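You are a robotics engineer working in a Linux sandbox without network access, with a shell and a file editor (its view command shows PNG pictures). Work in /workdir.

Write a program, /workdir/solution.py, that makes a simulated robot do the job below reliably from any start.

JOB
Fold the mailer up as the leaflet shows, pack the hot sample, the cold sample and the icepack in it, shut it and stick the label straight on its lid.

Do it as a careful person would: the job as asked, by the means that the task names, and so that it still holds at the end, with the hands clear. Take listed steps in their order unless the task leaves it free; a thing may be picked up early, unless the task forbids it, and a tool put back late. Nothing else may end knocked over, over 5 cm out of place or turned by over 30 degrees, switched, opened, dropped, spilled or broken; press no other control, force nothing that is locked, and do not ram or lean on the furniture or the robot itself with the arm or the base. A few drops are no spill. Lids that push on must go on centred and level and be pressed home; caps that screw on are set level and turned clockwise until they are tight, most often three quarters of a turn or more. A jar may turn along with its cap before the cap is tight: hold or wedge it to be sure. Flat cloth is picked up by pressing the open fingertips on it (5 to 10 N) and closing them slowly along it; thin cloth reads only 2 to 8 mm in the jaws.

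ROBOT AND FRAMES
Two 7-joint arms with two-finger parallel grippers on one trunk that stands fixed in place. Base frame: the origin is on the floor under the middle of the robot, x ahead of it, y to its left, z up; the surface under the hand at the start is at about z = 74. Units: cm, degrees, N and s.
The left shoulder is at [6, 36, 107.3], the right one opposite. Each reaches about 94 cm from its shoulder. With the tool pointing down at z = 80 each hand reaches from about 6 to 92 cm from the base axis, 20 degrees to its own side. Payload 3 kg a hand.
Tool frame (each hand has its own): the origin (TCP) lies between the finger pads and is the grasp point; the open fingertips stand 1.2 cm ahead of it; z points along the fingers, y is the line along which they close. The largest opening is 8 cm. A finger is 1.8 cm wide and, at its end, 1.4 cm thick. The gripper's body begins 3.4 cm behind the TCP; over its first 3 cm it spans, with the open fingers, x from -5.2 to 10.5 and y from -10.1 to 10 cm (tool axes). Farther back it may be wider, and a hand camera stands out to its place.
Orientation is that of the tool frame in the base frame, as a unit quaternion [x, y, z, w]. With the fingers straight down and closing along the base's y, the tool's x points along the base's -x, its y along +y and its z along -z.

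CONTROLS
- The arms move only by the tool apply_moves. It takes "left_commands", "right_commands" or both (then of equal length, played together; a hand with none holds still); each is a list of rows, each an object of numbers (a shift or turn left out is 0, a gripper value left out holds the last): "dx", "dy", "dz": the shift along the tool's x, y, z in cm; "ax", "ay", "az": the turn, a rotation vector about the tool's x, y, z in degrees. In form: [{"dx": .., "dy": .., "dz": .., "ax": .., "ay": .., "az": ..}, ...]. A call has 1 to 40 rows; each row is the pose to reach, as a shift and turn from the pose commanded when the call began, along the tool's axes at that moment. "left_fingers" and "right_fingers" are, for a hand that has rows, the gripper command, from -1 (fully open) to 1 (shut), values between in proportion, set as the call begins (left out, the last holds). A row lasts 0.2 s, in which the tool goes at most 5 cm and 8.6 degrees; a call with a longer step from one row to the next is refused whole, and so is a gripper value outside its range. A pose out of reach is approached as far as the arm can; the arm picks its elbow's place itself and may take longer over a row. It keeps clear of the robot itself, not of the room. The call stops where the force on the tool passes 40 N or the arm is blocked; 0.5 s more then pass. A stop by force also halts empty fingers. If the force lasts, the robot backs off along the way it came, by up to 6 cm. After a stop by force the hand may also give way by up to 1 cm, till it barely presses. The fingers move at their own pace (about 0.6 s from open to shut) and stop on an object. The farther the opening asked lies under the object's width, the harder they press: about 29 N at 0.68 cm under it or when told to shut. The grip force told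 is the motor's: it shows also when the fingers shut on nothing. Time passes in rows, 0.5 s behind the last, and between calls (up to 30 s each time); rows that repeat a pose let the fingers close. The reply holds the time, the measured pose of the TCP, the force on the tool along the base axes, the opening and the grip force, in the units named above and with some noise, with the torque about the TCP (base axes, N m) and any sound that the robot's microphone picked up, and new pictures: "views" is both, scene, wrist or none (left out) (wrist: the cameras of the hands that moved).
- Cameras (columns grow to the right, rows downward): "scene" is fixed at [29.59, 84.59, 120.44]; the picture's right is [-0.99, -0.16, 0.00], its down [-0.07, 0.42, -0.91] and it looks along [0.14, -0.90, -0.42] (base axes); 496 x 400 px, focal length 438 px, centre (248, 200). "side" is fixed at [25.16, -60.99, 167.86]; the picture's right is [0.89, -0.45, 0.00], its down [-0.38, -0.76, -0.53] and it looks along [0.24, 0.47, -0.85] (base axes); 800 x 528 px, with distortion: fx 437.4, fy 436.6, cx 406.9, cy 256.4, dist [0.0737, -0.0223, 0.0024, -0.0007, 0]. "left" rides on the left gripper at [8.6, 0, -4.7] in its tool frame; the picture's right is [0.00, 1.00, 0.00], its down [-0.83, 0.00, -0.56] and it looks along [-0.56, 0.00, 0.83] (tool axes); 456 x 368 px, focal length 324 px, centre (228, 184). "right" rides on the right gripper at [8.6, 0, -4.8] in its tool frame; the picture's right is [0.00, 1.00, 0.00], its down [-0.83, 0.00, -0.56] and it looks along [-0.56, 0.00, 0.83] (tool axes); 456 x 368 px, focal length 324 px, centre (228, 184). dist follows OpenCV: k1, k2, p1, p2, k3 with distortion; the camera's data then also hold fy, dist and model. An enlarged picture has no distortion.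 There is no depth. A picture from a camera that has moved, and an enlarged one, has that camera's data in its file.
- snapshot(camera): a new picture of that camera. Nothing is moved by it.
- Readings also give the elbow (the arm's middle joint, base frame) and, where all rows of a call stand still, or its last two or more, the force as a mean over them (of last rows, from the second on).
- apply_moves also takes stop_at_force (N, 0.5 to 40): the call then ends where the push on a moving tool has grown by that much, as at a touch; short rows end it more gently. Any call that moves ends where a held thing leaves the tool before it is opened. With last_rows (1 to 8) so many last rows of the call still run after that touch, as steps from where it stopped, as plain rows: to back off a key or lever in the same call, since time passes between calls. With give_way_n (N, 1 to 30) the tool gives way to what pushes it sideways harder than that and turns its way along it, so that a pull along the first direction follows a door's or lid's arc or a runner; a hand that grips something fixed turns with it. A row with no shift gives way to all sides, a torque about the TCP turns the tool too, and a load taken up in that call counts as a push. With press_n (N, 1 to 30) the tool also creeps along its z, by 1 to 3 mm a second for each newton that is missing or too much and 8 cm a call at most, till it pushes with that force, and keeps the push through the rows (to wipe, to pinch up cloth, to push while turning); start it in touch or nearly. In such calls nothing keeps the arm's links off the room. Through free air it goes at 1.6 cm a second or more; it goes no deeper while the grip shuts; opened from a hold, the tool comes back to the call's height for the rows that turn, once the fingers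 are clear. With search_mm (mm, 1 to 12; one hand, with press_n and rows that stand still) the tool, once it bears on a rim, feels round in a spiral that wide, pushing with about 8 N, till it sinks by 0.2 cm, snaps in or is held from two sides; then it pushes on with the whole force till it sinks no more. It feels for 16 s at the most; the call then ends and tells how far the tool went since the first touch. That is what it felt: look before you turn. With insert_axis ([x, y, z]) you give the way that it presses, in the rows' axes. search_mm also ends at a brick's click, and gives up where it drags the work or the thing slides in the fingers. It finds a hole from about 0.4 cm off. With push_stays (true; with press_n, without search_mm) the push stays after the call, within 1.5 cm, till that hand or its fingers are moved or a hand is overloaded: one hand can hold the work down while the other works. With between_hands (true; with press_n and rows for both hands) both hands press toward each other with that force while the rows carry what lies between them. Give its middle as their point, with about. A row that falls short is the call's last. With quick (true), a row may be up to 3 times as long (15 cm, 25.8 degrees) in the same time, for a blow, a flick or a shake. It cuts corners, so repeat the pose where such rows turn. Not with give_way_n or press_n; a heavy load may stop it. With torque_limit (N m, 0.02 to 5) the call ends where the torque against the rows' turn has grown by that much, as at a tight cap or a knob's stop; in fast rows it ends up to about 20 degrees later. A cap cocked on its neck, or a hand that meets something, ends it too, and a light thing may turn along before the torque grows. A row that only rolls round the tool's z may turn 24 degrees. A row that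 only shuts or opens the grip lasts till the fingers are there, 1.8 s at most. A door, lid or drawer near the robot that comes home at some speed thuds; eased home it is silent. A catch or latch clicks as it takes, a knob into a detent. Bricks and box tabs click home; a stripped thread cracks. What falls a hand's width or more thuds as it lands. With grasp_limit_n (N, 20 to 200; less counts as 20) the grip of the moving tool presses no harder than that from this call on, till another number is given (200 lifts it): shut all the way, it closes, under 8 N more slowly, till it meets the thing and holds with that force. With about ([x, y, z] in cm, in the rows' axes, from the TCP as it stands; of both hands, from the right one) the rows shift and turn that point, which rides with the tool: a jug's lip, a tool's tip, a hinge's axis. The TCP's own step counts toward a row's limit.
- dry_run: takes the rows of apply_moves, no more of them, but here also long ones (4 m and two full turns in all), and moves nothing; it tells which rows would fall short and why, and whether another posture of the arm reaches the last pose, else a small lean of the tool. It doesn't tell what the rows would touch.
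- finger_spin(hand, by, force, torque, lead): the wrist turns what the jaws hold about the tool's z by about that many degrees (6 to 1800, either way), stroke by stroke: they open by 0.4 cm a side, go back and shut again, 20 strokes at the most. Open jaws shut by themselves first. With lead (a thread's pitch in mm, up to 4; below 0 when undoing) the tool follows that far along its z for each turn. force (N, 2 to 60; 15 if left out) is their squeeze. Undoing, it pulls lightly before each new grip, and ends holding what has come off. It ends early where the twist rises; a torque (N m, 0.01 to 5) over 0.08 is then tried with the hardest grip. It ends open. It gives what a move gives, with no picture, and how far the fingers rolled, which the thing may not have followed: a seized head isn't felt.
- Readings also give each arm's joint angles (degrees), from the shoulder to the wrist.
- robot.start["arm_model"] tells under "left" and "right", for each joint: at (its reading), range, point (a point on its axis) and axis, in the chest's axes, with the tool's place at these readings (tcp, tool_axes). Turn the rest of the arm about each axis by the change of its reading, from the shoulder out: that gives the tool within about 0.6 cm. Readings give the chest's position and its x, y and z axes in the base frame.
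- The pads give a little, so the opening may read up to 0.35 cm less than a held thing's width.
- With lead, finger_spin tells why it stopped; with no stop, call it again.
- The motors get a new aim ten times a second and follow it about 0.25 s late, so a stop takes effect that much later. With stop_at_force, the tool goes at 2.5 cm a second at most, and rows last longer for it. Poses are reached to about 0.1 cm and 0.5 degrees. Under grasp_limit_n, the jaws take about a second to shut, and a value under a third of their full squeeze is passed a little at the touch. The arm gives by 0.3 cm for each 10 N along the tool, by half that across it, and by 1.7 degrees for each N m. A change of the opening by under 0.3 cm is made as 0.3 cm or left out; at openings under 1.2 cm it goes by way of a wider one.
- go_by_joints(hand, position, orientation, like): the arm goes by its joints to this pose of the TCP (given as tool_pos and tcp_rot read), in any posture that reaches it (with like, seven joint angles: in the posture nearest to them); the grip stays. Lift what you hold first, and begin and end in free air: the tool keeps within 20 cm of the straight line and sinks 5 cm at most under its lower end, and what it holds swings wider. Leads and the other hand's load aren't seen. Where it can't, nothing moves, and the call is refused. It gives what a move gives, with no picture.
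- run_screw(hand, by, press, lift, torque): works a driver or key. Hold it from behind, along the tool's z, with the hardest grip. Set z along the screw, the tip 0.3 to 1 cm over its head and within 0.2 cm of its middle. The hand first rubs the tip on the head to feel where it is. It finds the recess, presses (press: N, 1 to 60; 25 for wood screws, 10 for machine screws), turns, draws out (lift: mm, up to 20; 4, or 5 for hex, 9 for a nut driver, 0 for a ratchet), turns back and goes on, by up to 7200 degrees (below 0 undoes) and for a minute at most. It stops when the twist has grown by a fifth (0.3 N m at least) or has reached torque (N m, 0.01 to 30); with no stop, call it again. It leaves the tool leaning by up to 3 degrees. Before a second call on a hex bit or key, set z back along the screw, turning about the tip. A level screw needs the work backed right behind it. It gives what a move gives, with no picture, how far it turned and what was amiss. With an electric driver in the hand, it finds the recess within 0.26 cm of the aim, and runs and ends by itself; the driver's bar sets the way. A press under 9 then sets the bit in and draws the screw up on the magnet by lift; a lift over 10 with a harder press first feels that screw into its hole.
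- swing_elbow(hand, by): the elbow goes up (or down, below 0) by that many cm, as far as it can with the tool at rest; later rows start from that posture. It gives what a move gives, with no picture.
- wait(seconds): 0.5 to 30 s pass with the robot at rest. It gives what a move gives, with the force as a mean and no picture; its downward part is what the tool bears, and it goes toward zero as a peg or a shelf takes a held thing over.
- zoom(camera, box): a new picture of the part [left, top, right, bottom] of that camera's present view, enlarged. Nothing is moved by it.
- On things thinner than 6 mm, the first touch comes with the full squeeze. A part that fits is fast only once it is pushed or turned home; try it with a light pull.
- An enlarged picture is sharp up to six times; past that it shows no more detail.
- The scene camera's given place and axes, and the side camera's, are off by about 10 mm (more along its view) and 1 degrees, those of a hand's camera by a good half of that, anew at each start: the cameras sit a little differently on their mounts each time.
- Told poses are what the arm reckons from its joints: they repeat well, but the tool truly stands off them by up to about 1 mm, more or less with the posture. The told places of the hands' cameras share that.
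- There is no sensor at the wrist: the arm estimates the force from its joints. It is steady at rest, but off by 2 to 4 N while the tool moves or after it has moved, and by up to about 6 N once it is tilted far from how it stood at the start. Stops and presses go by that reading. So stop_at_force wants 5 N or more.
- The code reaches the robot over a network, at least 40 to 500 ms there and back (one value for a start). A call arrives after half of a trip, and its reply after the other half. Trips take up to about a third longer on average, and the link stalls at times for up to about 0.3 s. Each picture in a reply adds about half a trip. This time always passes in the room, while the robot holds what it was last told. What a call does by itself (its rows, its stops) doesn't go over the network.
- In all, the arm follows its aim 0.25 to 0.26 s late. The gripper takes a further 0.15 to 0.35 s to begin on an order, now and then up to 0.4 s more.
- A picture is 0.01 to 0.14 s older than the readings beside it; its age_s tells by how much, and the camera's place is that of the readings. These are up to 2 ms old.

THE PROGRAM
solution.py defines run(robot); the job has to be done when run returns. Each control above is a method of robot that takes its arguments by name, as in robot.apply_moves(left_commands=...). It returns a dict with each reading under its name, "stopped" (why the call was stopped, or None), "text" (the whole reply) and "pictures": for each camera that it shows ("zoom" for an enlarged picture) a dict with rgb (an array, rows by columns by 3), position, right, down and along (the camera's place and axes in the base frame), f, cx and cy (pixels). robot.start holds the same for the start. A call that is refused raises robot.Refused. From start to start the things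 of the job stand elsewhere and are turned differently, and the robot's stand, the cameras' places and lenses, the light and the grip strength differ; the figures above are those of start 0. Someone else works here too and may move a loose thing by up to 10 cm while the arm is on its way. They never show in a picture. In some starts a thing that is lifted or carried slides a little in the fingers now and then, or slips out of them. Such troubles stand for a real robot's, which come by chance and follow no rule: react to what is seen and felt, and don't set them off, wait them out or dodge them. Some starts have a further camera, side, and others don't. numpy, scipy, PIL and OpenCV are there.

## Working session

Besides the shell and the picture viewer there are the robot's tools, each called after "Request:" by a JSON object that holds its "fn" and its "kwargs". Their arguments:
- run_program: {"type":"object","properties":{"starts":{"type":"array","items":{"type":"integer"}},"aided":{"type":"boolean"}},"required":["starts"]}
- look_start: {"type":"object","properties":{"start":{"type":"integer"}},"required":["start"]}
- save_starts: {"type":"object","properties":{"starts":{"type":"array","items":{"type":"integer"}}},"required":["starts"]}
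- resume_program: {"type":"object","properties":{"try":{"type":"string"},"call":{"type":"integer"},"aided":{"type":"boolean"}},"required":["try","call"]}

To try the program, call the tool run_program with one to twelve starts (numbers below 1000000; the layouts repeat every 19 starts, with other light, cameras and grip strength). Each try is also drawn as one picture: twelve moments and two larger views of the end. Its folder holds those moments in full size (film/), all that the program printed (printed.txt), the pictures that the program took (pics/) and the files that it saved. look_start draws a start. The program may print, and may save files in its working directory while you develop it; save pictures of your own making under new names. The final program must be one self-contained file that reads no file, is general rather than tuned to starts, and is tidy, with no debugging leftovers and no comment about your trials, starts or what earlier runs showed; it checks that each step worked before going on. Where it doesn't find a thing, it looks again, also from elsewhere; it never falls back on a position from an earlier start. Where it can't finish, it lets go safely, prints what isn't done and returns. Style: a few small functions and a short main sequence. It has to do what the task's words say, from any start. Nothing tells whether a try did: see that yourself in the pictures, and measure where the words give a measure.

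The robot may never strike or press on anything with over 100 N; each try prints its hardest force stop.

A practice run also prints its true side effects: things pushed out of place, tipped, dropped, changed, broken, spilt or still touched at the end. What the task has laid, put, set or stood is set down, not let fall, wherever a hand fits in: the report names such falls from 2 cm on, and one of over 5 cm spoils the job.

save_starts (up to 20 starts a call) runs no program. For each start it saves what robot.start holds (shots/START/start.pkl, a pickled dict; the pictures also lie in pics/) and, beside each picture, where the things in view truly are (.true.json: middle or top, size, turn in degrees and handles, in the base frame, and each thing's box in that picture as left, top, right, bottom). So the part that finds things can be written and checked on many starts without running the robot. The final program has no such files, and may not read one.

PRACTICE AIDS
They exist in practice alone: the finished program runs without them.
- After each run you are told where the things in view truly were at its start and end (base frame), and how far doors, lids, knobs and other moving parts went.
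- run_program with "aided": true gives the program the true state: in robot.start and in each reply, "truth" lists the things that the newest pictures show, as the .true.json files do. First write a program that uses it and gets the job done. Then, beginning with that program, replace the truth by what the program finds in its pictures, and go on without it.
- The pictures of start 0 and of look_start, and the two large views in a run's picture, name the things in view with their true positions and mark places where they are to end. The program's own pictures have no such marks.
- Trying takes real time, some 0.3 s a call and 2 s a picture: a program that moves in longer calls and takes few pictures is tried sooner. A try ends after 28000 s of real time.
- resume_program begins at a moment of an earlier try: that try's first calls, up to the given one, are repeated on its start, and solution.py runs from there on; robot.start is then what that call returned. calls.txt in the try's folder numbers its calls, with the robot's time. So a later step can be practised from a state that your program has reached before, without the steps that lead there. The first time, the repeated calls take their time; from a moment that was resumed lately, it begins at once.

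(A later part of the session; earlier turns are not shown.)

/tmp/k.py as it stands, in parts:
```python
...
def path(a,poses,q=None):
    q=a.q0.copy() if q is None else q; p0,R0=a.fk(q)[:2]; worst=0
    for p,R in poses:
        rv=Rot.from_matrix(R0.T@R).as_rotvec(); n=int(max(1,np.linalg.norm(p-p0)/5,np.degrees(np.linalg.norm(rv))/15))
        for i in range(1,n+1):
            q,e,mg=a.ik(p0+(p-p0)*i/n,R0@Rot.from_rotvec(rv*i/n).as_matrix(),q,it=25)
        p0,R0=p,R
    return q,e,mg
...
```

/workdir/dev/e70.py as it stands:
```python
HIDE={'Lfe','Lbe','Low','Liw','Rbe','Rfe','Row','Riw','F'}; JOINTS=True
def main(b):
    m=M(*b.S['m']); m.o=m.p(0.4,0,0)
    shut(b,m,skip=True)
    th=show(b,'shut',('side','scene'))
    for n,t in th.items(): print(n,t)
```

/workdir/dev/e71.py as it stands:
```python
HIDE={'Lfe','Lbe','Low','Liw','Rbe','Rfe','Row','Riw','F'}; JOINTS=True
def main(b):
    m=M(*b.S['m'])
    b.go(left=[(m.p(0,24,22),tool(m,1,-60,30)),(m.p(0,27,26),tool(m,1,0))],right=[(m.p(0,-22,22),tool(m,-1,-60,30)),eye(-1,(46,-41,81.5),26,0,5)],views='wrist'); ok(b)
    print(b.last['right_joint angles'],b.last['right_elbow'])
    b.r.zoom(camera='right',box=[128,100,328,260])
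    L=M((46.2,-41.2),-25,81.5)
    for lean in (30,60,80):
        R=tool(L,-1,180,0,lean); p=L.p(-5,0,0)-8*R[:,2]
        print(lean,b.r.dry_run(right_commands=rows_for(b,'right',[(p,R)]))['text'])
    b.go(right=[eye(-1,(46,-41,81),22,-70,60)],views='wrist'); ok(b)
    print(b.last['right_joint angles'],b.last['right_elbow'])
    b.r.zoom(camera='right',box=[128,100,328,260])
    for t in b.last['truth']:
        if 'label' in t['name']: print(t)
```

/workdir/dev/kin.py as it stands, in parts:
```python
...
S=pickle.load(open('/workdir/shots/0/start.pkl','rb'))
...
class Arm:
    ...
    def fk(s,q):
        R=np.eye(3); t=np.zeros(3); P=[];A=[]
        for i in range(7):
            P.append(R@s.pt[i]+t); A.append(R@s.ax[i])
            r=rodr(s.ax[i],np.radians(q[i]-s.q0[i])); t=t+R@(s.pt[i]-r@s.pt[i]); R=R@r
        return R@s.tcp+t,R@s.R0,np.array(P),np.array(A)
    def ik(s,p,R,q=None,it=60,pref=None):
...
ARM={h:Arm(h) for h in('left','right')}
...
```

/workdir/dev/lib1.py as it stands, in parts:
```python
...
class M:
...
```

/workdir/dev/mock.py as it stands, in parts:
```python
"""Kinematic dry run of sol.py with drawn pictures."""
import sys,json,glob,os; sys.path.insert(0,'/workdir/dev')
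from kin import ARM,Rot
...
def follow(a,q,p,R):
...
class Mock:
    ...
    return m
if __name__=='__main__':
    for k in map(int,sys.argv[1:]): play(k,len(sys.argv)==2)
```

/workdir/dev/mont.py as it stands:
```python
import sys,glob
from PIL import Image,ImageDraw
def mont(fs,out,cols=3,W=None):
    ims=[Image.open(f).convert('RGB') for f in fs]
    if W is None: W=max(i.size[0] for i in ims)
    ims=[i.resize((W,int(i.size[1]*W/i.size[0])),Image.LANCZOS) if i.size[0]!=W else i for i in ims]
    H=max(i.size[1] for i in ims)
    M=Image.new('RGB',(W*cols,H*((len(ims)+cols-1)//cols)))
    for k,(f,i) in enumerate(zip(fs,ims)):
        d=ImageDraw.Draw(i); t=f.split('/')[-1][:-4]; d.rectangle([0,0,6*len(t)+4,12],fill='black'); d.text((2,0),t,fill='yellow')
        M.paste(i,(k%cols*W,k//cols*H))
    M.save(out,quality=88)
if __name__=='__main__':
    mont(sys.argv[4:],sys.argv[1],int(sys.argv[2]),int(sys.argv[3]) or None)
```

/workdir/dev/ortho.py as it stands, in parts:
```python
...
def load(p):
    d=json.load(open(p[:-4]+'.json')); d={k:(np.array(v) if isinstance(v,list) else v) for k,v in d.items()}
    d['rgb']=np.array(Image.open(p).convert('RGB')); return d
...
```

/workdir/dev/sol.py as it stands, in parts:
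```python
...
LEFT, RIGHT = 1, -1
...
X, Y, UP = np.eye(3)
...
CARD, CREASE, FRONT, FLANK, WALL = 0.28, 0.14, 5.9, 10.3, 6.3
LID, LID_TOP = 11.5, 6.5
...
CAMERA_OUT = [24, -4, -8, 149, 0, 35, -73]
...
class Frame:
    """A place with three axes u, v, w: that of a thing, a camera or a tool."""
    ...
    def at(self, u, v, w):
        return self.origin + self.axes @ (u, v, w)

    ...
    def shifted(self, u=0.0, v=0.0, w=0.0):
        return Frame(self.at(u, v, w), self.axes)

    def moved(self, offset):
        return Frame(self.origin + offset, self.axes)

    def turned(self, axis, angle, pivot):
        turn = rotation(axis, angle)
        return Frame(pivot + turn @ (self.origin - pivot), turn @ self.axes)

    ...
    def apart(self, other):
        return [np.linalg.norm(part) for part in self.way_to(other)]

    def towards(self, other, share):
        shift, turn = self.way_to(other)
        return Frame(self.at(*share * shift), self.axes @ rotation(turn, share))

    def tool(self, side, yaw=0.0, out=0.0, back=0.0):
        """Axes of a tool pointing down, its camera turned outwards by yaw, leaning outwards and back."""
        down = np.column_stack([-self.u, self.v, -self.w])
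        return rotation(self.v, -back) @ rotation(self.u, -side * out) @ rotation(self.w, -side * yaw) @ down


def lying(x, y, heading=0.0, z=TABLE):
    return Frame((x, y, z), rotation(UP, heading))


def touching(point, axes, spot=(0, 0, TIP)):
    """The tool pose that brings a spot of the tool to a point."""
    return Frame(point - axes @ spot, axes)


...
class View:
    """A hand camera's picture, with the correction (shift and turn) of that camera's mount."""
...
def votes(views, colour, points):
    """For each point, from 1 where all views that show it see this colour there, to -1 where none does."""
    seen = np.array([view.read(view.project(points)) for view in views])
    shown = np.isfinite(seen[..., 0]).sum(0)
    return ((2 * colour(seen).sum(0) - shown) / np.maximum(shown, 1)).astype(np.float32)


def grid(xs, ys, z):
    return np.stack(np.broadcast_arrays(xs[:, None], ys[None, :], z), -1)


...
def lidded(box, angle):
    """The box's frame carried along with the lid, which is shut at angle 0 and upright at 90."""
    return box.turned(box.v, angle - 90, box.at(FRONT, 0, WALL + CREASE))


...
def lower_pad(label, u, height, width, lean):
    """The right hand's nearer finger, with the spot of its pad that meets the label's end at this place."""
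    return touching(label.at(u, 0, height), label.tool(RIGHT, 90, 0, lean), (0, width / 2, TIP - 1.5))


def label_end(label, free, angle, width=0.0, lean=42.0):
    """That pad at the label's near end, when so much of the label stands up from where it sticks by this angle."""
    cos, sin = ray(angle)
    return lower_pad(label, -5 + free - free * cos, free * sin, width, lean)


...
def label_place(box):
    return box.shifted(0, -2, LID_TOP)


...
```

View /tmp/fp.png

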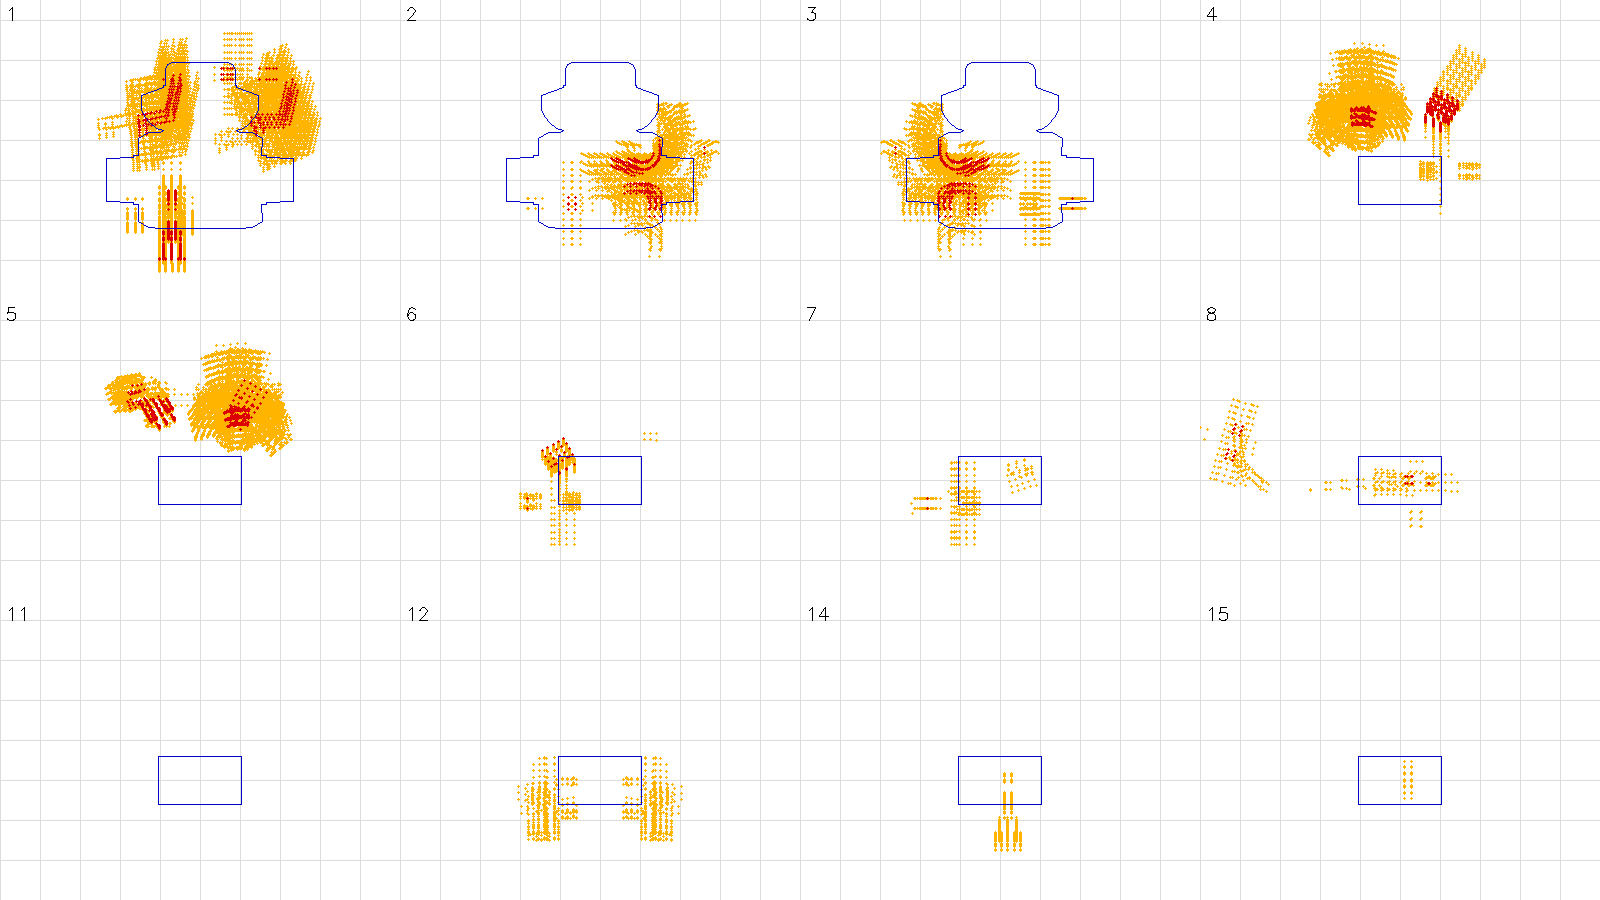

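View /tmp/lay.png

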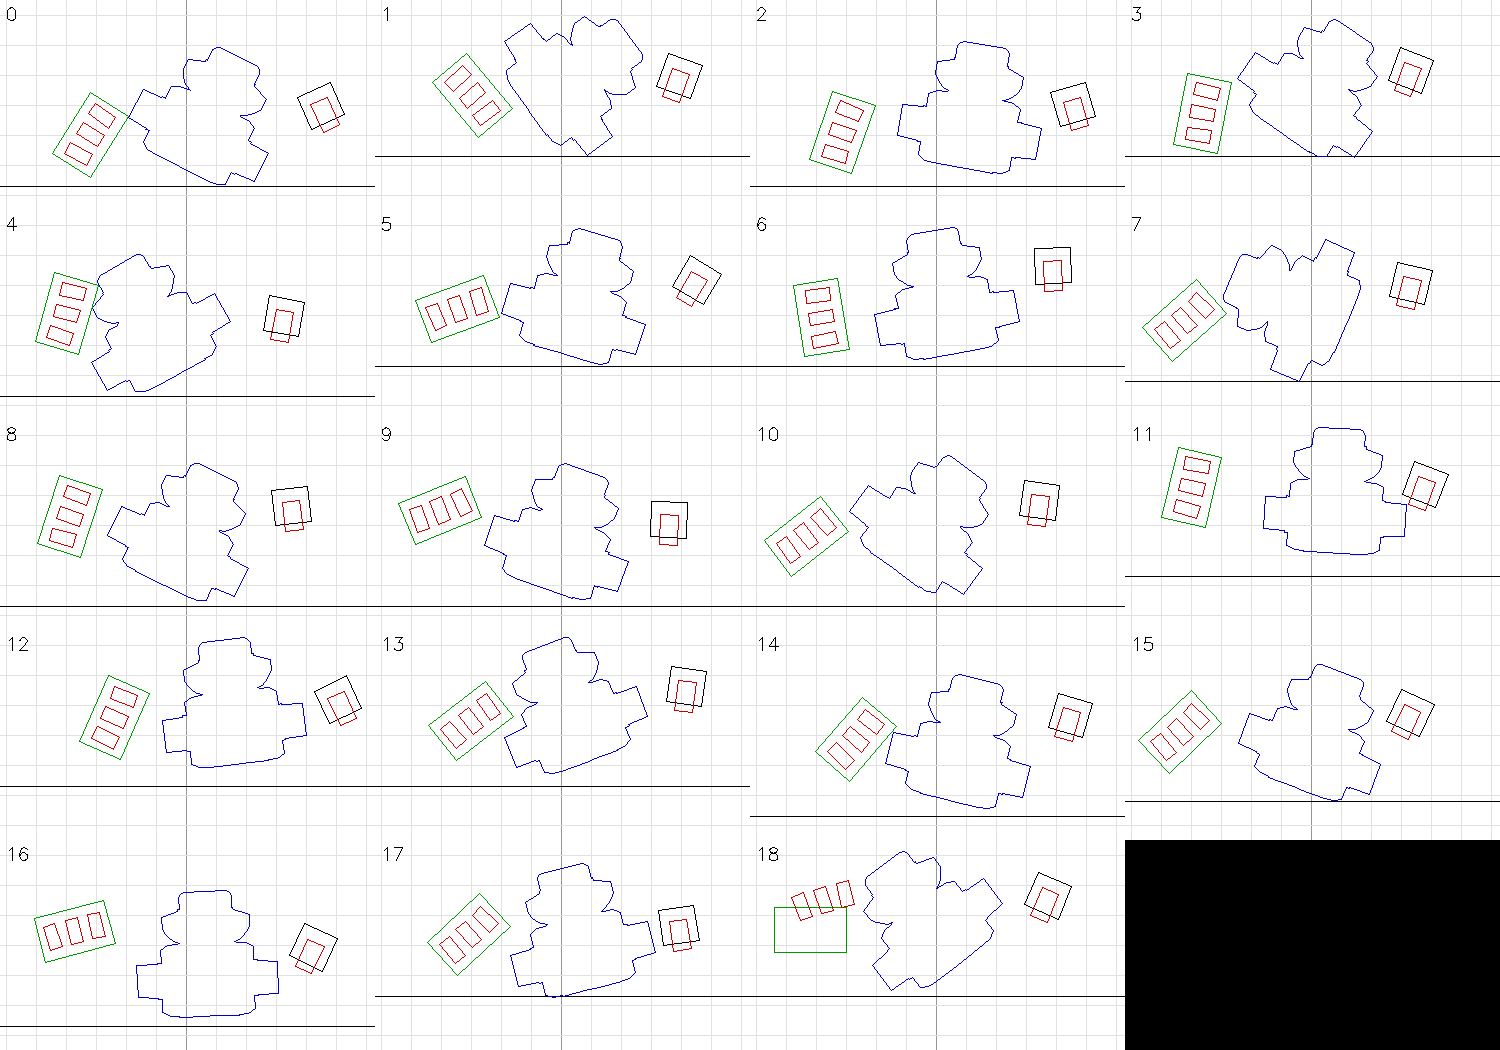

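```bash
cd /workdir; python3 - <<'EOF'
import json,glob
for k in (1,3,15,13):
    th={}
    for f in glob.glob(f'/workdir/shots/{k}/pics/*.true.json'):
        for t in json.load(open(f))['things']: th[t['name']]=t
    print(k,[(n,t.get('centre'),t.get('size'),t.get('yaw')) for n,t in th.items() if not n.startswith('mailer ')])
EOF
grep -l "peel(b" dev/e7*.py; cat dev/e72.py dev/e73.py | cut -c1-200; grep -E "^(under|14|above|upright|off|reset|dab)" runs/09[0-3]_start16/printed.txt | cut -c1-150
```

```text
1 [('mailer', [55.2, 0.8, 74.1], [20.6, 11.8, 0.3], -144.0), ('hot sample', [47.3, 24.8, 75.2], [8.2, 4.0, 1.7], -53.0), ('cold sample', [53.1, 29.5, 75.2], [8.2, 4.0, 1.7], -50.0), ('icepack', [58.8, 34.3, 75.2], [8.2, 4.4, 1.7], -47.0), ('label', [56.6, -38.3, 81.5], [6.0, 10.0, 0.0], -110.0), ('label feeder', [59.8, -39.4, 77.7], [12.0, 11.8, 7.5], -110.0), ('sample tray', [53.1, 29.5, 74.4], [15.0, 24.0, 0.9], -50.0)]
3 [('mailer', [50.0, 1.9, 74.1], [20.6, 11.8, 0.3], -124.0), ('hot sample', [54.6, 34.8, 75.2], [8.2, 4.0, 1.7], 76.0), ('cold sample', [47.2, 36.1, 75.2], [8.2, 4.0, 1.7], 79.0), ('icepack', [39.9, 37.5, 75.2], [8.2, 4.4, 1.7], 82.0), ('label', [58.4, -32.2, 81.5], [6.0, 10.0, 0.0], -110.0), ('sample tray', [47.2, 36.1, 74.4], [15.0, 24.0, 0.9], 79.0)]
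15 [('mailer', [43.7, 0.5, 74.1], [20.6, 11.8, 0.3], -111.0), ('hot sample', [45.9, 49.1, 75.2], [8.2, 4.0, 1.7], -140.0), ('cold sample', [51.0, 43.6, 75.2], [8.2, 4.0, 1.7], -137.0), ('icepack', [56.2, 38.2, 75.2], [8.2, 4.4, 1.7], -134.0), ('label', [54.4, -31.8, 81.5], [6.0, 10.0, 0.0], -115.0), ('sample tray', [51.0, 43.6, 74.4], [15.0, 24.0, 0.9], -137.0), ('sample box leaflet', [87.0, 4.5, 87.3], [42.0, 19.3, 26.5], -86.0)]
13 [('mailer', [52.7, -5.1, 74.1], [20.6, 11.8, 0.3], -69.0), ('hot sample', [59.3, 24.1, 75.2], [8.2, 4.0, 1.7], 35.0), ('cold sample', [54.7, 30.0, 75.2], [8.2, 4.0, 1.7], 38.0), ('icepack', [50.1, 35.9, 75.2], [8.2, 4.4, 1.7], 41.0), ('label', [62.8, -41.4, 81.5], [6.0, 10.0, 0.0], -98.0), ('sample tray', [54.7, 30.0, 74.4], [15.0, 24.0, 0.9], 38.0)]
dev/e72.py
HIDE={'Lfe','Lbe','Low','Liw','Rbe','Rfe','Row','Riw','F'}; JOINTS=True
def main(b):
    L=M((46.2,-41.2),-25,81.5)
    peel(b,L)
HIDE={'Lfe','Lbe','Low','Rbe','Rfe','Row','F'}; JOINTS=True
def main(b):
    m=M((46.2,-0.1),0.7); b.S['laid']=True
    stick(b,m)
    T={t['name']:t for c in ('side','scene') for t in b.r.snapshot(camera=c)['truth']}
    t=T['mailer lid']; m=M(t['centre'],np.degrees(np.arctan2(t['axis'][1],t['axis'][0]))+90); print(m.o,m.ang)
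    smooth(b,m)
runs/090_start16/printed.txt:above 0.04 [-1.3, -1.3, -1.1] [1.0, 0.5, 1.6] [34.0, 10.0, 9.0, 140.0, -101.0, 30.0, 44.0] [(array([ 1.88, -2.02, 11.7 ])
runs/090_start16/printed.txt:dab 0.04 [-2.6, -1.3, -2.9] [0.9, 2.0, 1.0] [39.0, 18.0, 8.0, 140.0, -113.0, 34.0, 61.0] [(array([ 0.27, -2.4 ,  7.7 ]), 
runs/092_start16/printed.txt:off 1.46 [0.6, 2.2, 3.1] [0.9, 0.6, 1.3] [43.0, 14.0, 12.0, 147.0, -106.0, 39.0, 62.0] [(array([-5.83, -2.33,  8.1 ]), -9
runs/093_start16/printed.txt:upright 4.16 [-0.6, 0.6, -0.1] [0.4, 1.9, 1.3] [7.0, 25.0, 32.0, 133.0, -21.0, 30.0, -36.0] [(array([ 0.57, -2.11,  7.2 ]
runs/093_start16/printed.txt:off 8.0 [0.6, 0.1, -0.3] [0.8, -0.3, 1.0] [3.0, 16.0, 38.0, 136.0, -13.0, 34.0, -39.0] [(array([ 0.88, -2.01,  6.5 ]), -8
runs/093_start16/printed.txt:dab tip [ 4.09 -1.97  6.65] F [-4.7 -2.8 13.5] Fo [1.  1.1 0.7] 0.0 (array([0. , 0. , 0.2]), -89.0, 1) B=90.7 Liw=96.0 Lw
runs/093_start16/printed.txt:dab tip [-0.1  -2.04  6.47] F [-1.7  0.   0. ] Fo [0.9 0.6 1. ] 0.0 (array([ 0.1, -0. ,  0.1]), -89.0, 0) B=90.8 Liw=95.9
```

```bash
cd /workdir; cat > dev/post.py <<'EOF'
import sys; sys.path.insert(0,'/workdir/dev')
import mock as M, sol as S, numpy as np
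from kin import ARM,Rot
from sol import *
def family(h,f,q0,n=14):
    a=ARM[h]; q=a.ik(f.origin,f.axes,q0,pref=np.array(q0,float))[0]; out=[q]
    for sg in(1,-1):
        q=out[0] if sg==1 else out[0]; prev=None; acc=0; q=np.array(out[0] if sg==1 else first); first=np.array(out[0]) if sg==1 else first
        for i in range(400):
            p,R,P,A=a.fk(q); J=np.vstack([np.cross(A,p-P).T/30,A.T]); nv=np.linalg.svd(J)[2][-1]
            nv*=np.sign(nv@prev) if prev is not None else sg; prev=nv; e0=P[3]
            q=M.follow(a,q+1.5*nv,f.origin,f.axes); acc+=np.linalg.norm(a.fk(q)[2][3]-e0)
            if min((q-a.lim[:,0]).min(),(a.lim[:,1]-q).min())<2 or a.fk(q)[2][3][2]<112: break
            if acc>5: acc=0; out.append(q) if sg==1 else out.insert(0,q)
    return out
def cut(poses):
    o=[poses[0]]
    for g in poses[1:]:
        l=o[-1]; n=max(1,int(np.ceil((np.array(l.apart(g))/(4.8,8.3)).max()))); o+=[l.towards(g,(k+1)/n) for k in range(n)]
    return o
def test(h,poses,like):
    a=ARM[h]; poses=cut(poses); q=a.ik(poses[0].origin,poses[0].axes,like,pref=np.array(like,float))[0]; mg=999; err=0; ey=99; sp=0; which=0
    for f in poses:
        q1=M.follow(a,q,f.origin,f.axes); sp=max(sp,abs(q1-q).max()); q=q1; p,R,P,A=a.fk(q); m=np.minimum(q-a.lim[:,0],a.lim[:,1]-q)
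        if m.min()<mg: mg,which=m.min(),m.argmin()+1
        err=max(err,np.linalg.norm(p-f.origin)); ey=min(ey,P[3][1] if h=='right' else -P[3][1])
    return mg,which,err,ey,sp,q
def scan(h,paths,q0):
    for like in family(h,paths[0][0],q0):
        R=[test(h,p,like) for p in paths]; w=min(R,key=lambda r:r[0])
        print(np.round(like).astype(int).tolist(),'elbow',ARM[h].fk(like)[2][3].round(0),'margin %.0f q%d err %.1f elbow %.0f speed %.0f'%(w[0],w[1],max(r[2] for r in R),min(r[3] for r in R),max(r[4] for r in R)),'end',np.round(R[0][5]).astype(int).tolist(),flush=True)
def tuck(box):
    def flap(lid_angle,bend,out=4.3):
        lid=lidded(box,lid_angle); crease=lid.at(FRONT,-3,WALL+CREASE+LID)
        return Frame(crease+out*lid.w,lid.tool(RIGHT,90,18)).turned(box.v,-bend,crease)
    return [Frame(box.at(3,-14,33),box.tool(RIGHT,70,10)),flap(90,0,10),flap(90,0),*[flap(min(90+b*.5625,135),b) for b in range(8,121,8)],*[flap(135-10*s,120-50*s) for s in np.linspace(0,1,7)[1:]],flap(120,65,10),Frame(box.at(3,-27,28),box.tool(RIGHT,60,10))]
def peel(l):
    u=label_end(l,3.3,-10,4.4); return [u.shifted(w=-5).moved(5*UP),u.shifted(w=-4),u,label_end(l,3.3,48),label_end(l,16,48)]
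def stick(box):
    l=label_place(box); return [label_end(l,10,52,lean=45).moved(6*UP),label_end(l,10,52,lean=45),label_end(l,4.5,37,lean=45),lower_pad(l,-4.35,2,4.2,-3),touching(l.at(3.3,0,0),l.tool(RIGHT,90)),touching(l.at(-3.3,0,10),l.tool(RIGHT,90))]
if __name__=='__main__':
    print('tuck'); scan('right',[tuck(lying(46,y)) for y in(0,-7,4)],[39,-13,-14,135,7,54,-49])
    L=[M.Mock(k).label for k in (16,0,2,6,8,9,10,12,13,14,18,4)]
    print('peel'); scan('right',[peel(l) for l in L],CAMERA_OUT)
    print('stick'); scan('right',[stick(lying(46,y)) for y in(0,-7,4)],CAMERA_OUT)
EOF
OMP_NUM_THREADS=1 python3 dev/post.py
```

```text
tuck
[-75, -83, 64, 127, 78, 110, -94] elbow [  5.  -4. 115.] margin 0 q2 err 7.0 elbow -14 speed 13 end [-70, -52, 69, 139, 59, 79, -93]
[-71, -74, 67, 128, 72, 101, -92] elbow [  4.  -6. 119.] margin 0 q2 err 7.0 elbow -15 speed 13 end [-70, -52, 69, 139, 59, 79, -93]
[-67, -64, 68, 129, 66, 93, -90] elbow [  2.  -8. 124.] margin 0 q2 err 7.0 elbow -15 speed 19 end [-70, -52, 69, 139, 59, 79, -93]
[-62, -55, 69, 129, 60, 85, -86] elbow [  2. -11. 128.] margin 0 q2 err 7.0 elbow -15 speed 26 end [-70, -52, 69, 139, 59, 78, -93]
[-57, -46, 68, 130, 54, 77, -82] elbow [  1. -15. 132.] margin 0 q2 err 7.1 elbow -17 speed 35 end [-70, -52, 69, 139, 59, 79, -93]
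[-51, -36, 66, 131, 46, 70, -77] elbow [  2. -19. 135.] margin 0 q2 err 7.3 elbow -24 speed 42 end [-70, -52, 69, 139, 59, 79, -93]
[-42, -28, 61, 132, 38, 64, -71] elbow [  3. -23. 137.] margin 0 q2 err 15.3 elbow -39 speed 46 end [-70, -52, 69, 139, 59, 79, -93]
[-28, -20, 49, 133, 28, 60, -65] elbow [  4. -28. 139.] margin 0 q2 err 15.2 elbow -53 speed 46 end [75, -36, -64, 143, -28, 55, -28]
[-1, -14, 24, 134, 18, 56, -57] elbow [  6. -33. 140.] margin 0 q2 err 14.3 elbow -53 speed 54 end [75, -36, -64, 143, -28, 55, -28]
[39, -13, -14, 135, 7, 54, -49] elbow [  8. -37. 140.] margin 0 q2 err 14.6 elbow -53 speed 61 end [75, -36, -64, 143, -28, 55, -28]
[70, -18, -43, 135, -4, 54, -40] elbow [ 10. -42. 139.] margin 0 q2 err 7.0 elbow -46 speed 47 end [110, 52, -111, 139, 59, 79, -93]
[86, -25, -58, 134, -15, 56, -32] elbow [ 12. -46. 138.] margin 0 q1 err 3.3 elbow -58 speed 59 end [154, 19, -146, 143, 25, 54, -69]
[96, -34, -65, 133, -26, 59, -24] elbow [ 15. -50. 135.] margin 0 q1 err 3.2 elbow -58 speed 59 end [154, 19, -146, 143, 25, 54, -69]
[103, -43, -69, 132, -36, 64, -16] elbow [ 18. -53. 132.] margin 0 q1 err 3.2 elbow -58 speed 59 end [154, 19, -146, 143, 25, 54, -69]
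[108, -53, -71, 131, -45, 70, -10] elbow [ 21. -56. 129.] margin 0 q1 err 3.2 elbow -59 speed 59 end [81, -44, -69, 142, -37, 59, -22]
[112, -62, -71, 130, -52, 76, -5] elbow [ 23. -58. 125.] margin 0 q1 err 3.2 elbow -60 speed 59 end [83, -46, -70, 142, -39, 61, -20]
[116, -71, -69, 129, -59, 84, -1] elbow [ 26. -59. 120.] margin 0 q1 err 3.2 elbow -61 speed 59 end [82, -46, -70, 142, -39, 60, -20]
[120, -81, -68, 129, -65, 92, 3] elbow [ 28. -59. 116.] margin 0 q1 err 3.2 elbow -62 speed 59 end [82, -46, -69, 142, -39, 60, -20]
peel
[-56, -17, 75, 174, 26, -31, -68] elbow [  8. -25. 138.] margin 0 q4 err 9.4 elbow -63 speed 37 end [-78, -23, 78, 174, -4, -26, -55]
stick
[139, 71, -79, 142, 87, 24, -90] elbow [-12. -10. 116.] margin 26 q4 err 0.0 elbow -14 speed 14 end [124, 38, -82, 133, 50, 53, -82]
[137, 61, -77, 143, 80, 15, -89] elbow [-10. -11. 121.] margin 26 q4 err 0.0 elbow -16 speed 23 end [122, 33, -80, 134, 45, 49, -78]
[135, 52, -74, 144, 68, 6, -82] elbow [ -7. -12. 125.] margin 0 q6 err 0.0 elbow -32 speed 25 end [120, 26, -77, 135, 37, 45, -74]
[133, 43, -75, 149, 39, -1, -60] elbow [ -4. -14. 129.] margin 3 q6 err 0.0 elbow -32 speed 16 end [102, 11, -58, 137, 15, 39, -58]
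[132, 37, -87, 150, -29, -2, -5] elbow [ -1. -16. 132.] margin 5 q6 err 0.0 elbow -31 speed 28 end [40, 6, 3, 137, 0, 37, -47]
[129, 29, -89, 145, -64, 4, 22] elbow [  3. -19. 135.] margin 0 q5 err 10.6 elbow -27 speed 35 end [57, 28, -18, 118, -164, -33, 117]
[127, 19, -86, 143, -78, 12, 31] elbow [  6. -22. 137.] margin 0 q5 err 8.4 elbow -29 speed 33 end [33, 6, 10, 137, -2, 37, -46]
[121, 10, -78, 142, -85, 21, 33] elbow [  9. -26. 138.] margin 0 q5 err 8.3 elbow -37 speed 35 end [32, 6, 11, 137, -2, 37, -46]
[37, 2, 7, 142, -90, 30, 34] elbow [ 13. -30. 139.] margin 25 q4 err 0.0 elbow -32 speed 28 end [1, 8, 42, 137, -8, 38, -41]
[-33, 10, 79, 142, -94, 38, 34] elbow [ 16. -33. 138.] margin 24 q4 err 0.0 elbow -46 speed 14 end [-39, 42, 83, 133, -53, 55, -11]
[-39, 20, 86, 142, -98, 47, 32] elbow [ 20. -37. 137.] margin 23 q4 err 0.0 elbow -49 speed 11 end [-39, 44, 84, 133, -56, 57, -9]
[-40, 30, 89, 143, -102, 56, 31] elbow [ 24. -40. 134.] margin 22 q4 err 0.0 elbow -50 speed 11 end [-39, 48, 85, 132, -59, 60, -8]
[-41, 40, 90, 143, -106, 64, 29] elbow [ 27. -43. 132.] margin 22 q4 err 0.0 elbow -51 speed 10 end [-40, 53, 86, 132, -63, 64, -6]
[-41, 49, 91, 144, -110, 72, 26] elbow [ 29. -45. 128.] margin 21 q4 err 0.0 elbow -52 speed 10 end [-40, 59, 88, 131, -67, 69, -4]
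[-41, 59, 92, 145, -114, 80, 24] elbow [ 32. -47. 124.] margin 21 q4 err 0.0 elbow -53 speed 9 end [-40, 64, 89, 131, -70, 73, -2]
[-40, 69, 93, 145, -118, 88, 21] elbow [ 34. -49. 119.] margin 20 q4 err 0.0 elbow -54 speed 9 end [-40, 69, 91, 131, -73, 77, -1]
[-40, 78, 94, 146, -123, 96, 17] elbow [ 35. -49. 114.] margin 19 q2 err 0.0 elbow -55 speed 9 end [-40, 73, 92, 130, -76, 80, 0]
```

```bash
cd /workdir; grep -H -E "^(under|20|40|shut|4|8|14|reset) " runs/08[6-9]_start16/printed.txt | cut -c1-170 | tail -12; grep -n "reset\|peel" dev/e70.py dev/e71.py | cut -c1-200
cat > /tmp/p2.py <<'EOF'
import sys; sys.path.insert(0,'/workdir/dev')
from post import *
def tuck2(box): return [Frame(box.at(3,-20,33),box.tool(RIGHT,70,10))]+tuck(box)[1:]
print('tuck'); scan('right',[tuck2(lying(46,y)) for y in(0,-7,4)],[-40,25,70,130,-20,55,-30])
L=[M.Mock(k).label for k in range(19)]
print([(round(l.x),round(l.y),round(l.heading)) for l in L])
for q0 in([60,10,-40,150,-140,40,70],[-40,20,60,150,-140,40,70],[20,0,0,150,140,40,-200]):
  print('peel',q0); scan('right',[peel(l) for l in [L[16]]+L],q0)
EOF
OMP_NUM_THREADS=1 python3 /tmp/p2.py
```

```text
runs/089_start16/printed.txt:under 4.4 [-1.5, -1.9, -0.5] [18.0, 7.0, -21.0, 157.0, -151.0, 26.0, 82.0] [([46.2, -41.2, 81.5], -115.0, 0, [6.0, 10.0, 0.0])]
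runs/089_start16/printed.txt:20 4.42 [-3.2, 0.1, -2.5] [17.0, 4.0, -22.0, 158.0, -149.0, 24.0, 78.0] [([46.2, -41.2, 81.9], -115.0, 0, [6.0, 10.0, 0.0])]
runs/089_start16/printed.txt:40 1.32 [-0.8, -2.0, -0.9] [18.0, 3.0, -22.0, 159.0, -149.0, 25.0, 78.0] [([46.4, -41.3, 82.4], -115.0, 0, [6.0, 10.0, 0.0])]
runs/089_start16/printed.txt:shut 0.04 [2.1, -4.3, 12.2] [18.0, 3.0, -22.0, 160.0, -148.0, 26.0, 78.0] [([45.5, -40.9, 84.1], -115.0, 52, [6.0, 10.0, 0.0])]
runs/089_start16/printed.txt:4 0.04 [-0.6, -0.4, -1.4] [16.0, -2.0, -23.0, 159.0, -144.0, 21.0, 70.0] [([47.2, -41.7, 84.0], -115.0, 29, [6.0, 10.0, 0.0])]
runs/089_start16/printed.txt:8 0.04 [-0.8, -1.2, -1.7] [14.0, -6.0, -24.0, 158.0, -138.0, 18.0, 59.0] [([47.4, -41.8, 85.5], -115.0, 53, [6.0, 10.0, 0.0])]
runs/089_start16/printed.txt:14 0.04 [0.4, -1.4, -2.6] [8.0, -12.0, -22.0, 157.0, -124.0, 13.0, 41.0] [([49.2, -42.6, 89.9], -115.0, 55, [6.0, 10.0, 0.0])]
tuck
[-137, 18, 156, 138, 2, 55, -52] elbow [  6. -40. 140.] margin 0 q2 err 15.2 elbow -53 speed 46 end [75, -36, -64, 143, -28, 55, -28]
[-115, 24, 136, 138, -8, 56, -43] elbow [  8. -45. 139.] margin 0 q2 err 13.9 elbow -55 speed 55 end [14, -16, -5, 144, 11, 50, -58]
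[-102, 31, 124, 137, -19, 58, -35] elbow [ 10. -49. 137.] margin 0 q5 err 15.9 elbow -57 speed 54 end [-6, -16, 15, 144, 18, 51, -63]
[-93, 40, 117, 137, -30, 62, -27] elbow [ 12. -54. 134.] margin 0 q5 err 1.7 elbow -59 speed 60 end [-24, -18, 32, 144, 25, 53, -68]
[-87, 48, 114, 136, -38, 67, -21] elbow [ 15. -57. 131.] margin 0 q5 err 1.8 elbow -61 speed 59 end [-98, 46, 111, 142, -39, 60, -20]
[-82, 57, 112, 135, -46, 73, -15] elbow [ 17. -59. 127.] margin 0 q5 err 1.7 elbow -62 speed 60 end [-97, 47, 110, 142, -39, 61, -20]
[-77, 66, 112, 134, -53, 79, -10] elbow [ 20. -61. 123.] margin 0 q5 err 16.0 elbow -63 speed 51 end [-97, 47, 110, 142, -40, 61, -19]
[-73, 75, 113, 133, -59, 87, -6] elbow [ 22. -62. 118.] margin 0 q5 err 15.9 elbow -64 speed 51 end [-97, 47, 110, 142, -40, 61, -19]
[-68, 85, 115, 132, -65, 95, -2] elbow [ 24. -62. 114.] margin 0 q5 err 15.7 elbow -64 speed 50 end [-97, 47, 110, 142, -39, 61, -20]
[(47, -46, 24), (57, -38, -20), (47, -47, 16), (58, -32, -20), (46, -32, -10), (59, -44, -31), (63, -39, 2), (57, -33, -13), (53, -36, 7), (48, -36, -2), (55, -34, -8), (60, -37, -20), (59, -52, 25), (63, -41, -8), (53, -44, -16), (54, -32, -25), (46, -41, -25), (53, -40, 9), (63, -36, -23)]
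peel [60, 10, -40, 150, -140, 40, 70]
[35, -28, -49, 172, -123, 31, 33] elbow [  1. -47. 138.] margin 3 q4 err 0.0 elbow -66 speed 19 end [30, -16, -44, 159, -122, 19, 35]
[22, -22, -34, 170, -125, 24, 41] elbow [  2. -42. 139.] margin 1 q5 err 0.3 elbow -66 speed 29 end [18, -13, -32, 158, -124, 16, 39]
[1, -19, -10, 168, -129, 17, 51] elbow [  4. -37. 140.] margin 0 q5 err 0.2 elbow -66 speed 32 end [1, -11, -14, 157, -127, 13, 45]
[-25, -18, 19, 166, -136, 11, 64] elbow [  5. -33. 140.] margin 0 q5 err 0.8 elbow -65 speed 27 end [-18, -11, 5, 156, -130, 10, 50]
[-45, -21, 45, 162, -149, 6, 85] elbow [  6. -28. 139.] margin 0 q5 err 0.4 elbow -65 speed 30 end [-31, -11, 19, 155, -133, 8, 55]
peel [-40, 20, 60, 150, -140, 40, 70]
[35, -28, -49, 172, -123, 31, 33] elbow [  1. -47. 138.] margin 3 q4 err 0.0 elbow -66 speed 19 end [30, -16, -44, 159, -122, 19, 35]
[21, -22, -32, 170, -125, 23, 41] elbow [  3. -42. 139.] margin 0 q5 err 0.4 elbow -66 speed 24 end [18, -13, -32, 158, -124, 16, 39]
[0, -19, -9, 168, -129, 17, 51] elbow [  4. -37. 140.] margin 0 q5 err 2.2 elbow -66 speed 64 end [0, -11, -13, 157, -127, 12, 45]
[-26, -18, 20, 166, -137, 11, 65] elbow [  5. -32. 140.] margin 0 q5 err 0.8 elbow -65 speed 27 end [-18, -11, 6, 156, -130, 10, 51]
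[-46, -22, 46, 162, -150, 6, 87] elbow [  6. -27. 139.] margin 0 q5 err 0.4 elbow -65 speed 31 end [-31, -11, 19, 155, -133, 8, 55]
peel [20, 0, 0, 150, 140, 40, -200]
[-60, -39, 88, 163, 147, 6, -176] elbow [  3. -15. 132.] margin 0 q7 err 0.0 elbow -16 speed 11 end [-72, -50, 92, 159, 123, 18, -151]
[-59, -47, 93, 166, 136, 12, -156] elbow [  1. -12. 129.] margin 0 q7 err 0.0 elbow -16 speed 10 end [-72, -54, 92, 160, 121, 21, -148]
[-57, -55, 96, 168, 129, 18, -142] elbow [ -2.  -9. 125.] margin 0 q7 err 0.0 elbow -15 speed 9 end [-72, -57, 93, 160, 120, 24, -145]
[-55, -63, 99, 170, 125, 25, -133] elbow [ -4.  -8. 121.] margin 0 q7 err 0.0 elbow -15 speed 9 end [-71, -60, 93, 161, 120, 26, -143]
[-52, -71, 101, 172, 123, 31, -126] elbow [ -6.  -7. 116.] margin 0 q7 err 0.0 elbow -15 speed 9 end [-71, -63, 93, 161, 119, 29, -141]
```

```bash
cd /workdir; ls shots/12/pics shots/16/pics; python3 dev/mont.py /tmp/a.jpg 3 520 shots/12/pics/*scene.png shots/12/pics/*right.png shots/16/pics/*scene.png shots/0/pics/*scene.png shots/0/pics/*side.png shots/16/pics/*side.png; grep -h -i "leant\|wall" runs/*/printed.txt | grep -v mailer | sort | uniq -c | sort -rn | head -5 | cut -c1-250
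```

```text
shots/12/pics:
000_left.json
000_left.png
000_left.true.json
000_right.json
000_right.png
000_right.true.json
000_scene.json
000_scene.png
000_scene.true.json
000_side.json
000_side.png
000_side.true.json

shots/16/pics:
000_left.json
000_left.png
000_left.true.json
000_right.json
000_right.png
000_right.true.json
000_scene.json
000_scene.png
000_scene.true.json
000_side.json
000_side.png
000_side.true.json
      1 the right forearm leant on something, up to 18 N
      1 the right forearm leant on something, up to 15 N
```

View /tmp/a.jpg

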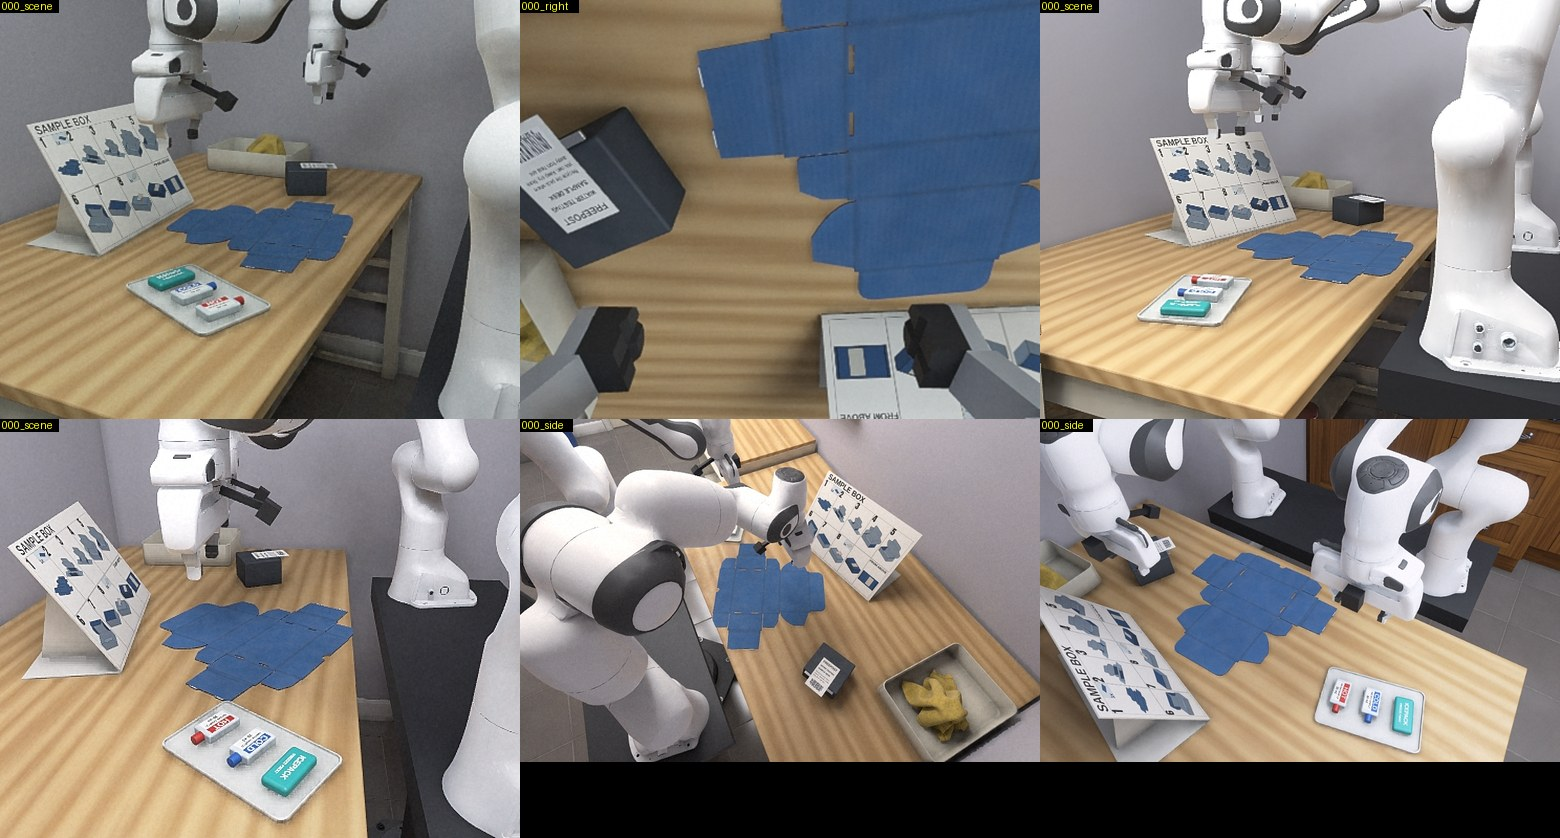

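```bash
cd /workdir; cat > /tmp/w.py <<'EOF'
import sys; sys.path.insert(0,'/workdir/dev')
import mock as M, sol as S, numpy as np, pickle
for k in range(19):
    st=pickle.load(open(f'shots/{k}/start.pkl','rb')); m=M.Mock(k); o=[]
    for c in ('scene','side'):
        if c not in st['pictures']: continue
        v=S.View(st['pictures'][c],np.zeros(6)); ys=np.arange(-110,-40,0.5); xs=np.arange(m.edge+3,m.edge+25,1.)
        w=S.votes([v],S.wood,S.grid(xs,ys,74.)); ok=(w>0).mean(0)>0.3; un=(w==0).mean(0)>0.7
        o.append((c,ys[ok.argmax()] if ok.any() else None,'cut' if ok.any() and un[max(ok.argmax()-2,0)] else ''))
    print(k,m.edge,round(m.label.x),round(m.label.y),round(m.label.heading),o)
EOF
python3 /tmp/w.py; grep -l leant runs/*/printed.txt; grep -h -B3 -A1 leant runs/*/printed.txt | cut -c1-260
```

```text
0 23 47 -46 24 [('scene', np.float64(-88.0), ''), ('side', np.float64(-68.5), 'cut')]
1 33 57 -38 -20 [('scene', np.float64(-80.5), ''), ('side', None, '')]
2 23 47 -47 16 [('scene', np.float64(-88.0), ''), ('side', np.float64(-82.5), '')]
3 33 58 -32 -20 [('scene', np.float64(-74.0), ''), ('side', np.float64(-66.5), '')]
4 23 46 -32 -10 [('scene', np.float64(-67.0), ''), ('side', np.float64(-67.0), '')]
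5 33 59 -44 -31 [('scene', np.float64(-91.5), ''), ('side', np.float64(-81.0), '')]
6 33 63 -39 2 [('scene', None, ''), ('side', np.float64(-73.5), '')]
7 28 57 -33 -13 [('scene', np.float64(-54.5), ''), ('side', np.float64(-76.5), '')]
8 23 53 -36 7 [('scene', np.float64(-69.0), ''), ('side', None, '')]
9 23 48 -36 -2 [('scene', np.float64(-69.0), ''), ('side', np.float64(-68.0), '')]
10 23 55 -34 -8 [('scene', np.float64(-66.0), ''), ('side', np.float64(-69.5), '')]
11 33 60 -37 -20 [('scene', np.float64(-96.0), ''), ('side', None, '')]
12 33 59 -52 25 [('scene', np.float64(-93.5), ''), ('side', np.float64(-87.0), '')]
13 33 63 -41 -8 [('scene', np.float64(-85.0), ''), ('side', None, '')]
14 23 53 -44 -16 [('scene', np.float64(-77.0), ''), ('side', np.float64(-76.0), '')]
15 28 54 -32 -25 [('scene', np.float64(-79.0), ''), ('side', np.float64(-70.0), '')]
16 23 46 -41 -25 [('scene', np.float64(-68.0), ''), ('side', np.float64(-73.5), '')]
17 33 53 -40 9 [('scene', np.float64(-74.0), ''), ('side', np.float64(-77.0), '')]
18 33 63 -36 -23 [('scene', np.float64(-66.5), ''), ('side', np.float64(-70.0), '')]
runs/075_start16/printed.txt
runs/077_start16/printed.txt
right_joint angles: [86.7, -68.5, -88.9, 158.8, -79.3, 53.6, 15.9]
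right_elbow: [12.5, -65.8, 119.0]
right joints allow a turn about the tool's z of: [170.0, -220.0]
the right forearm leant on something, up to 18 N
chest position: [-0.01, 0.02, 107.31]
--
right_gripper_force: 0.1
right_joint angles: [81.9, -35.2, -81.5, 162.5, -51.0, 25.0, 0.1]
right_elbow: [11.69, -54.2, 133.79]
the right forearm leant on something, up to 15 N
chest position: [-0.0, 0.01, 107.31]
```

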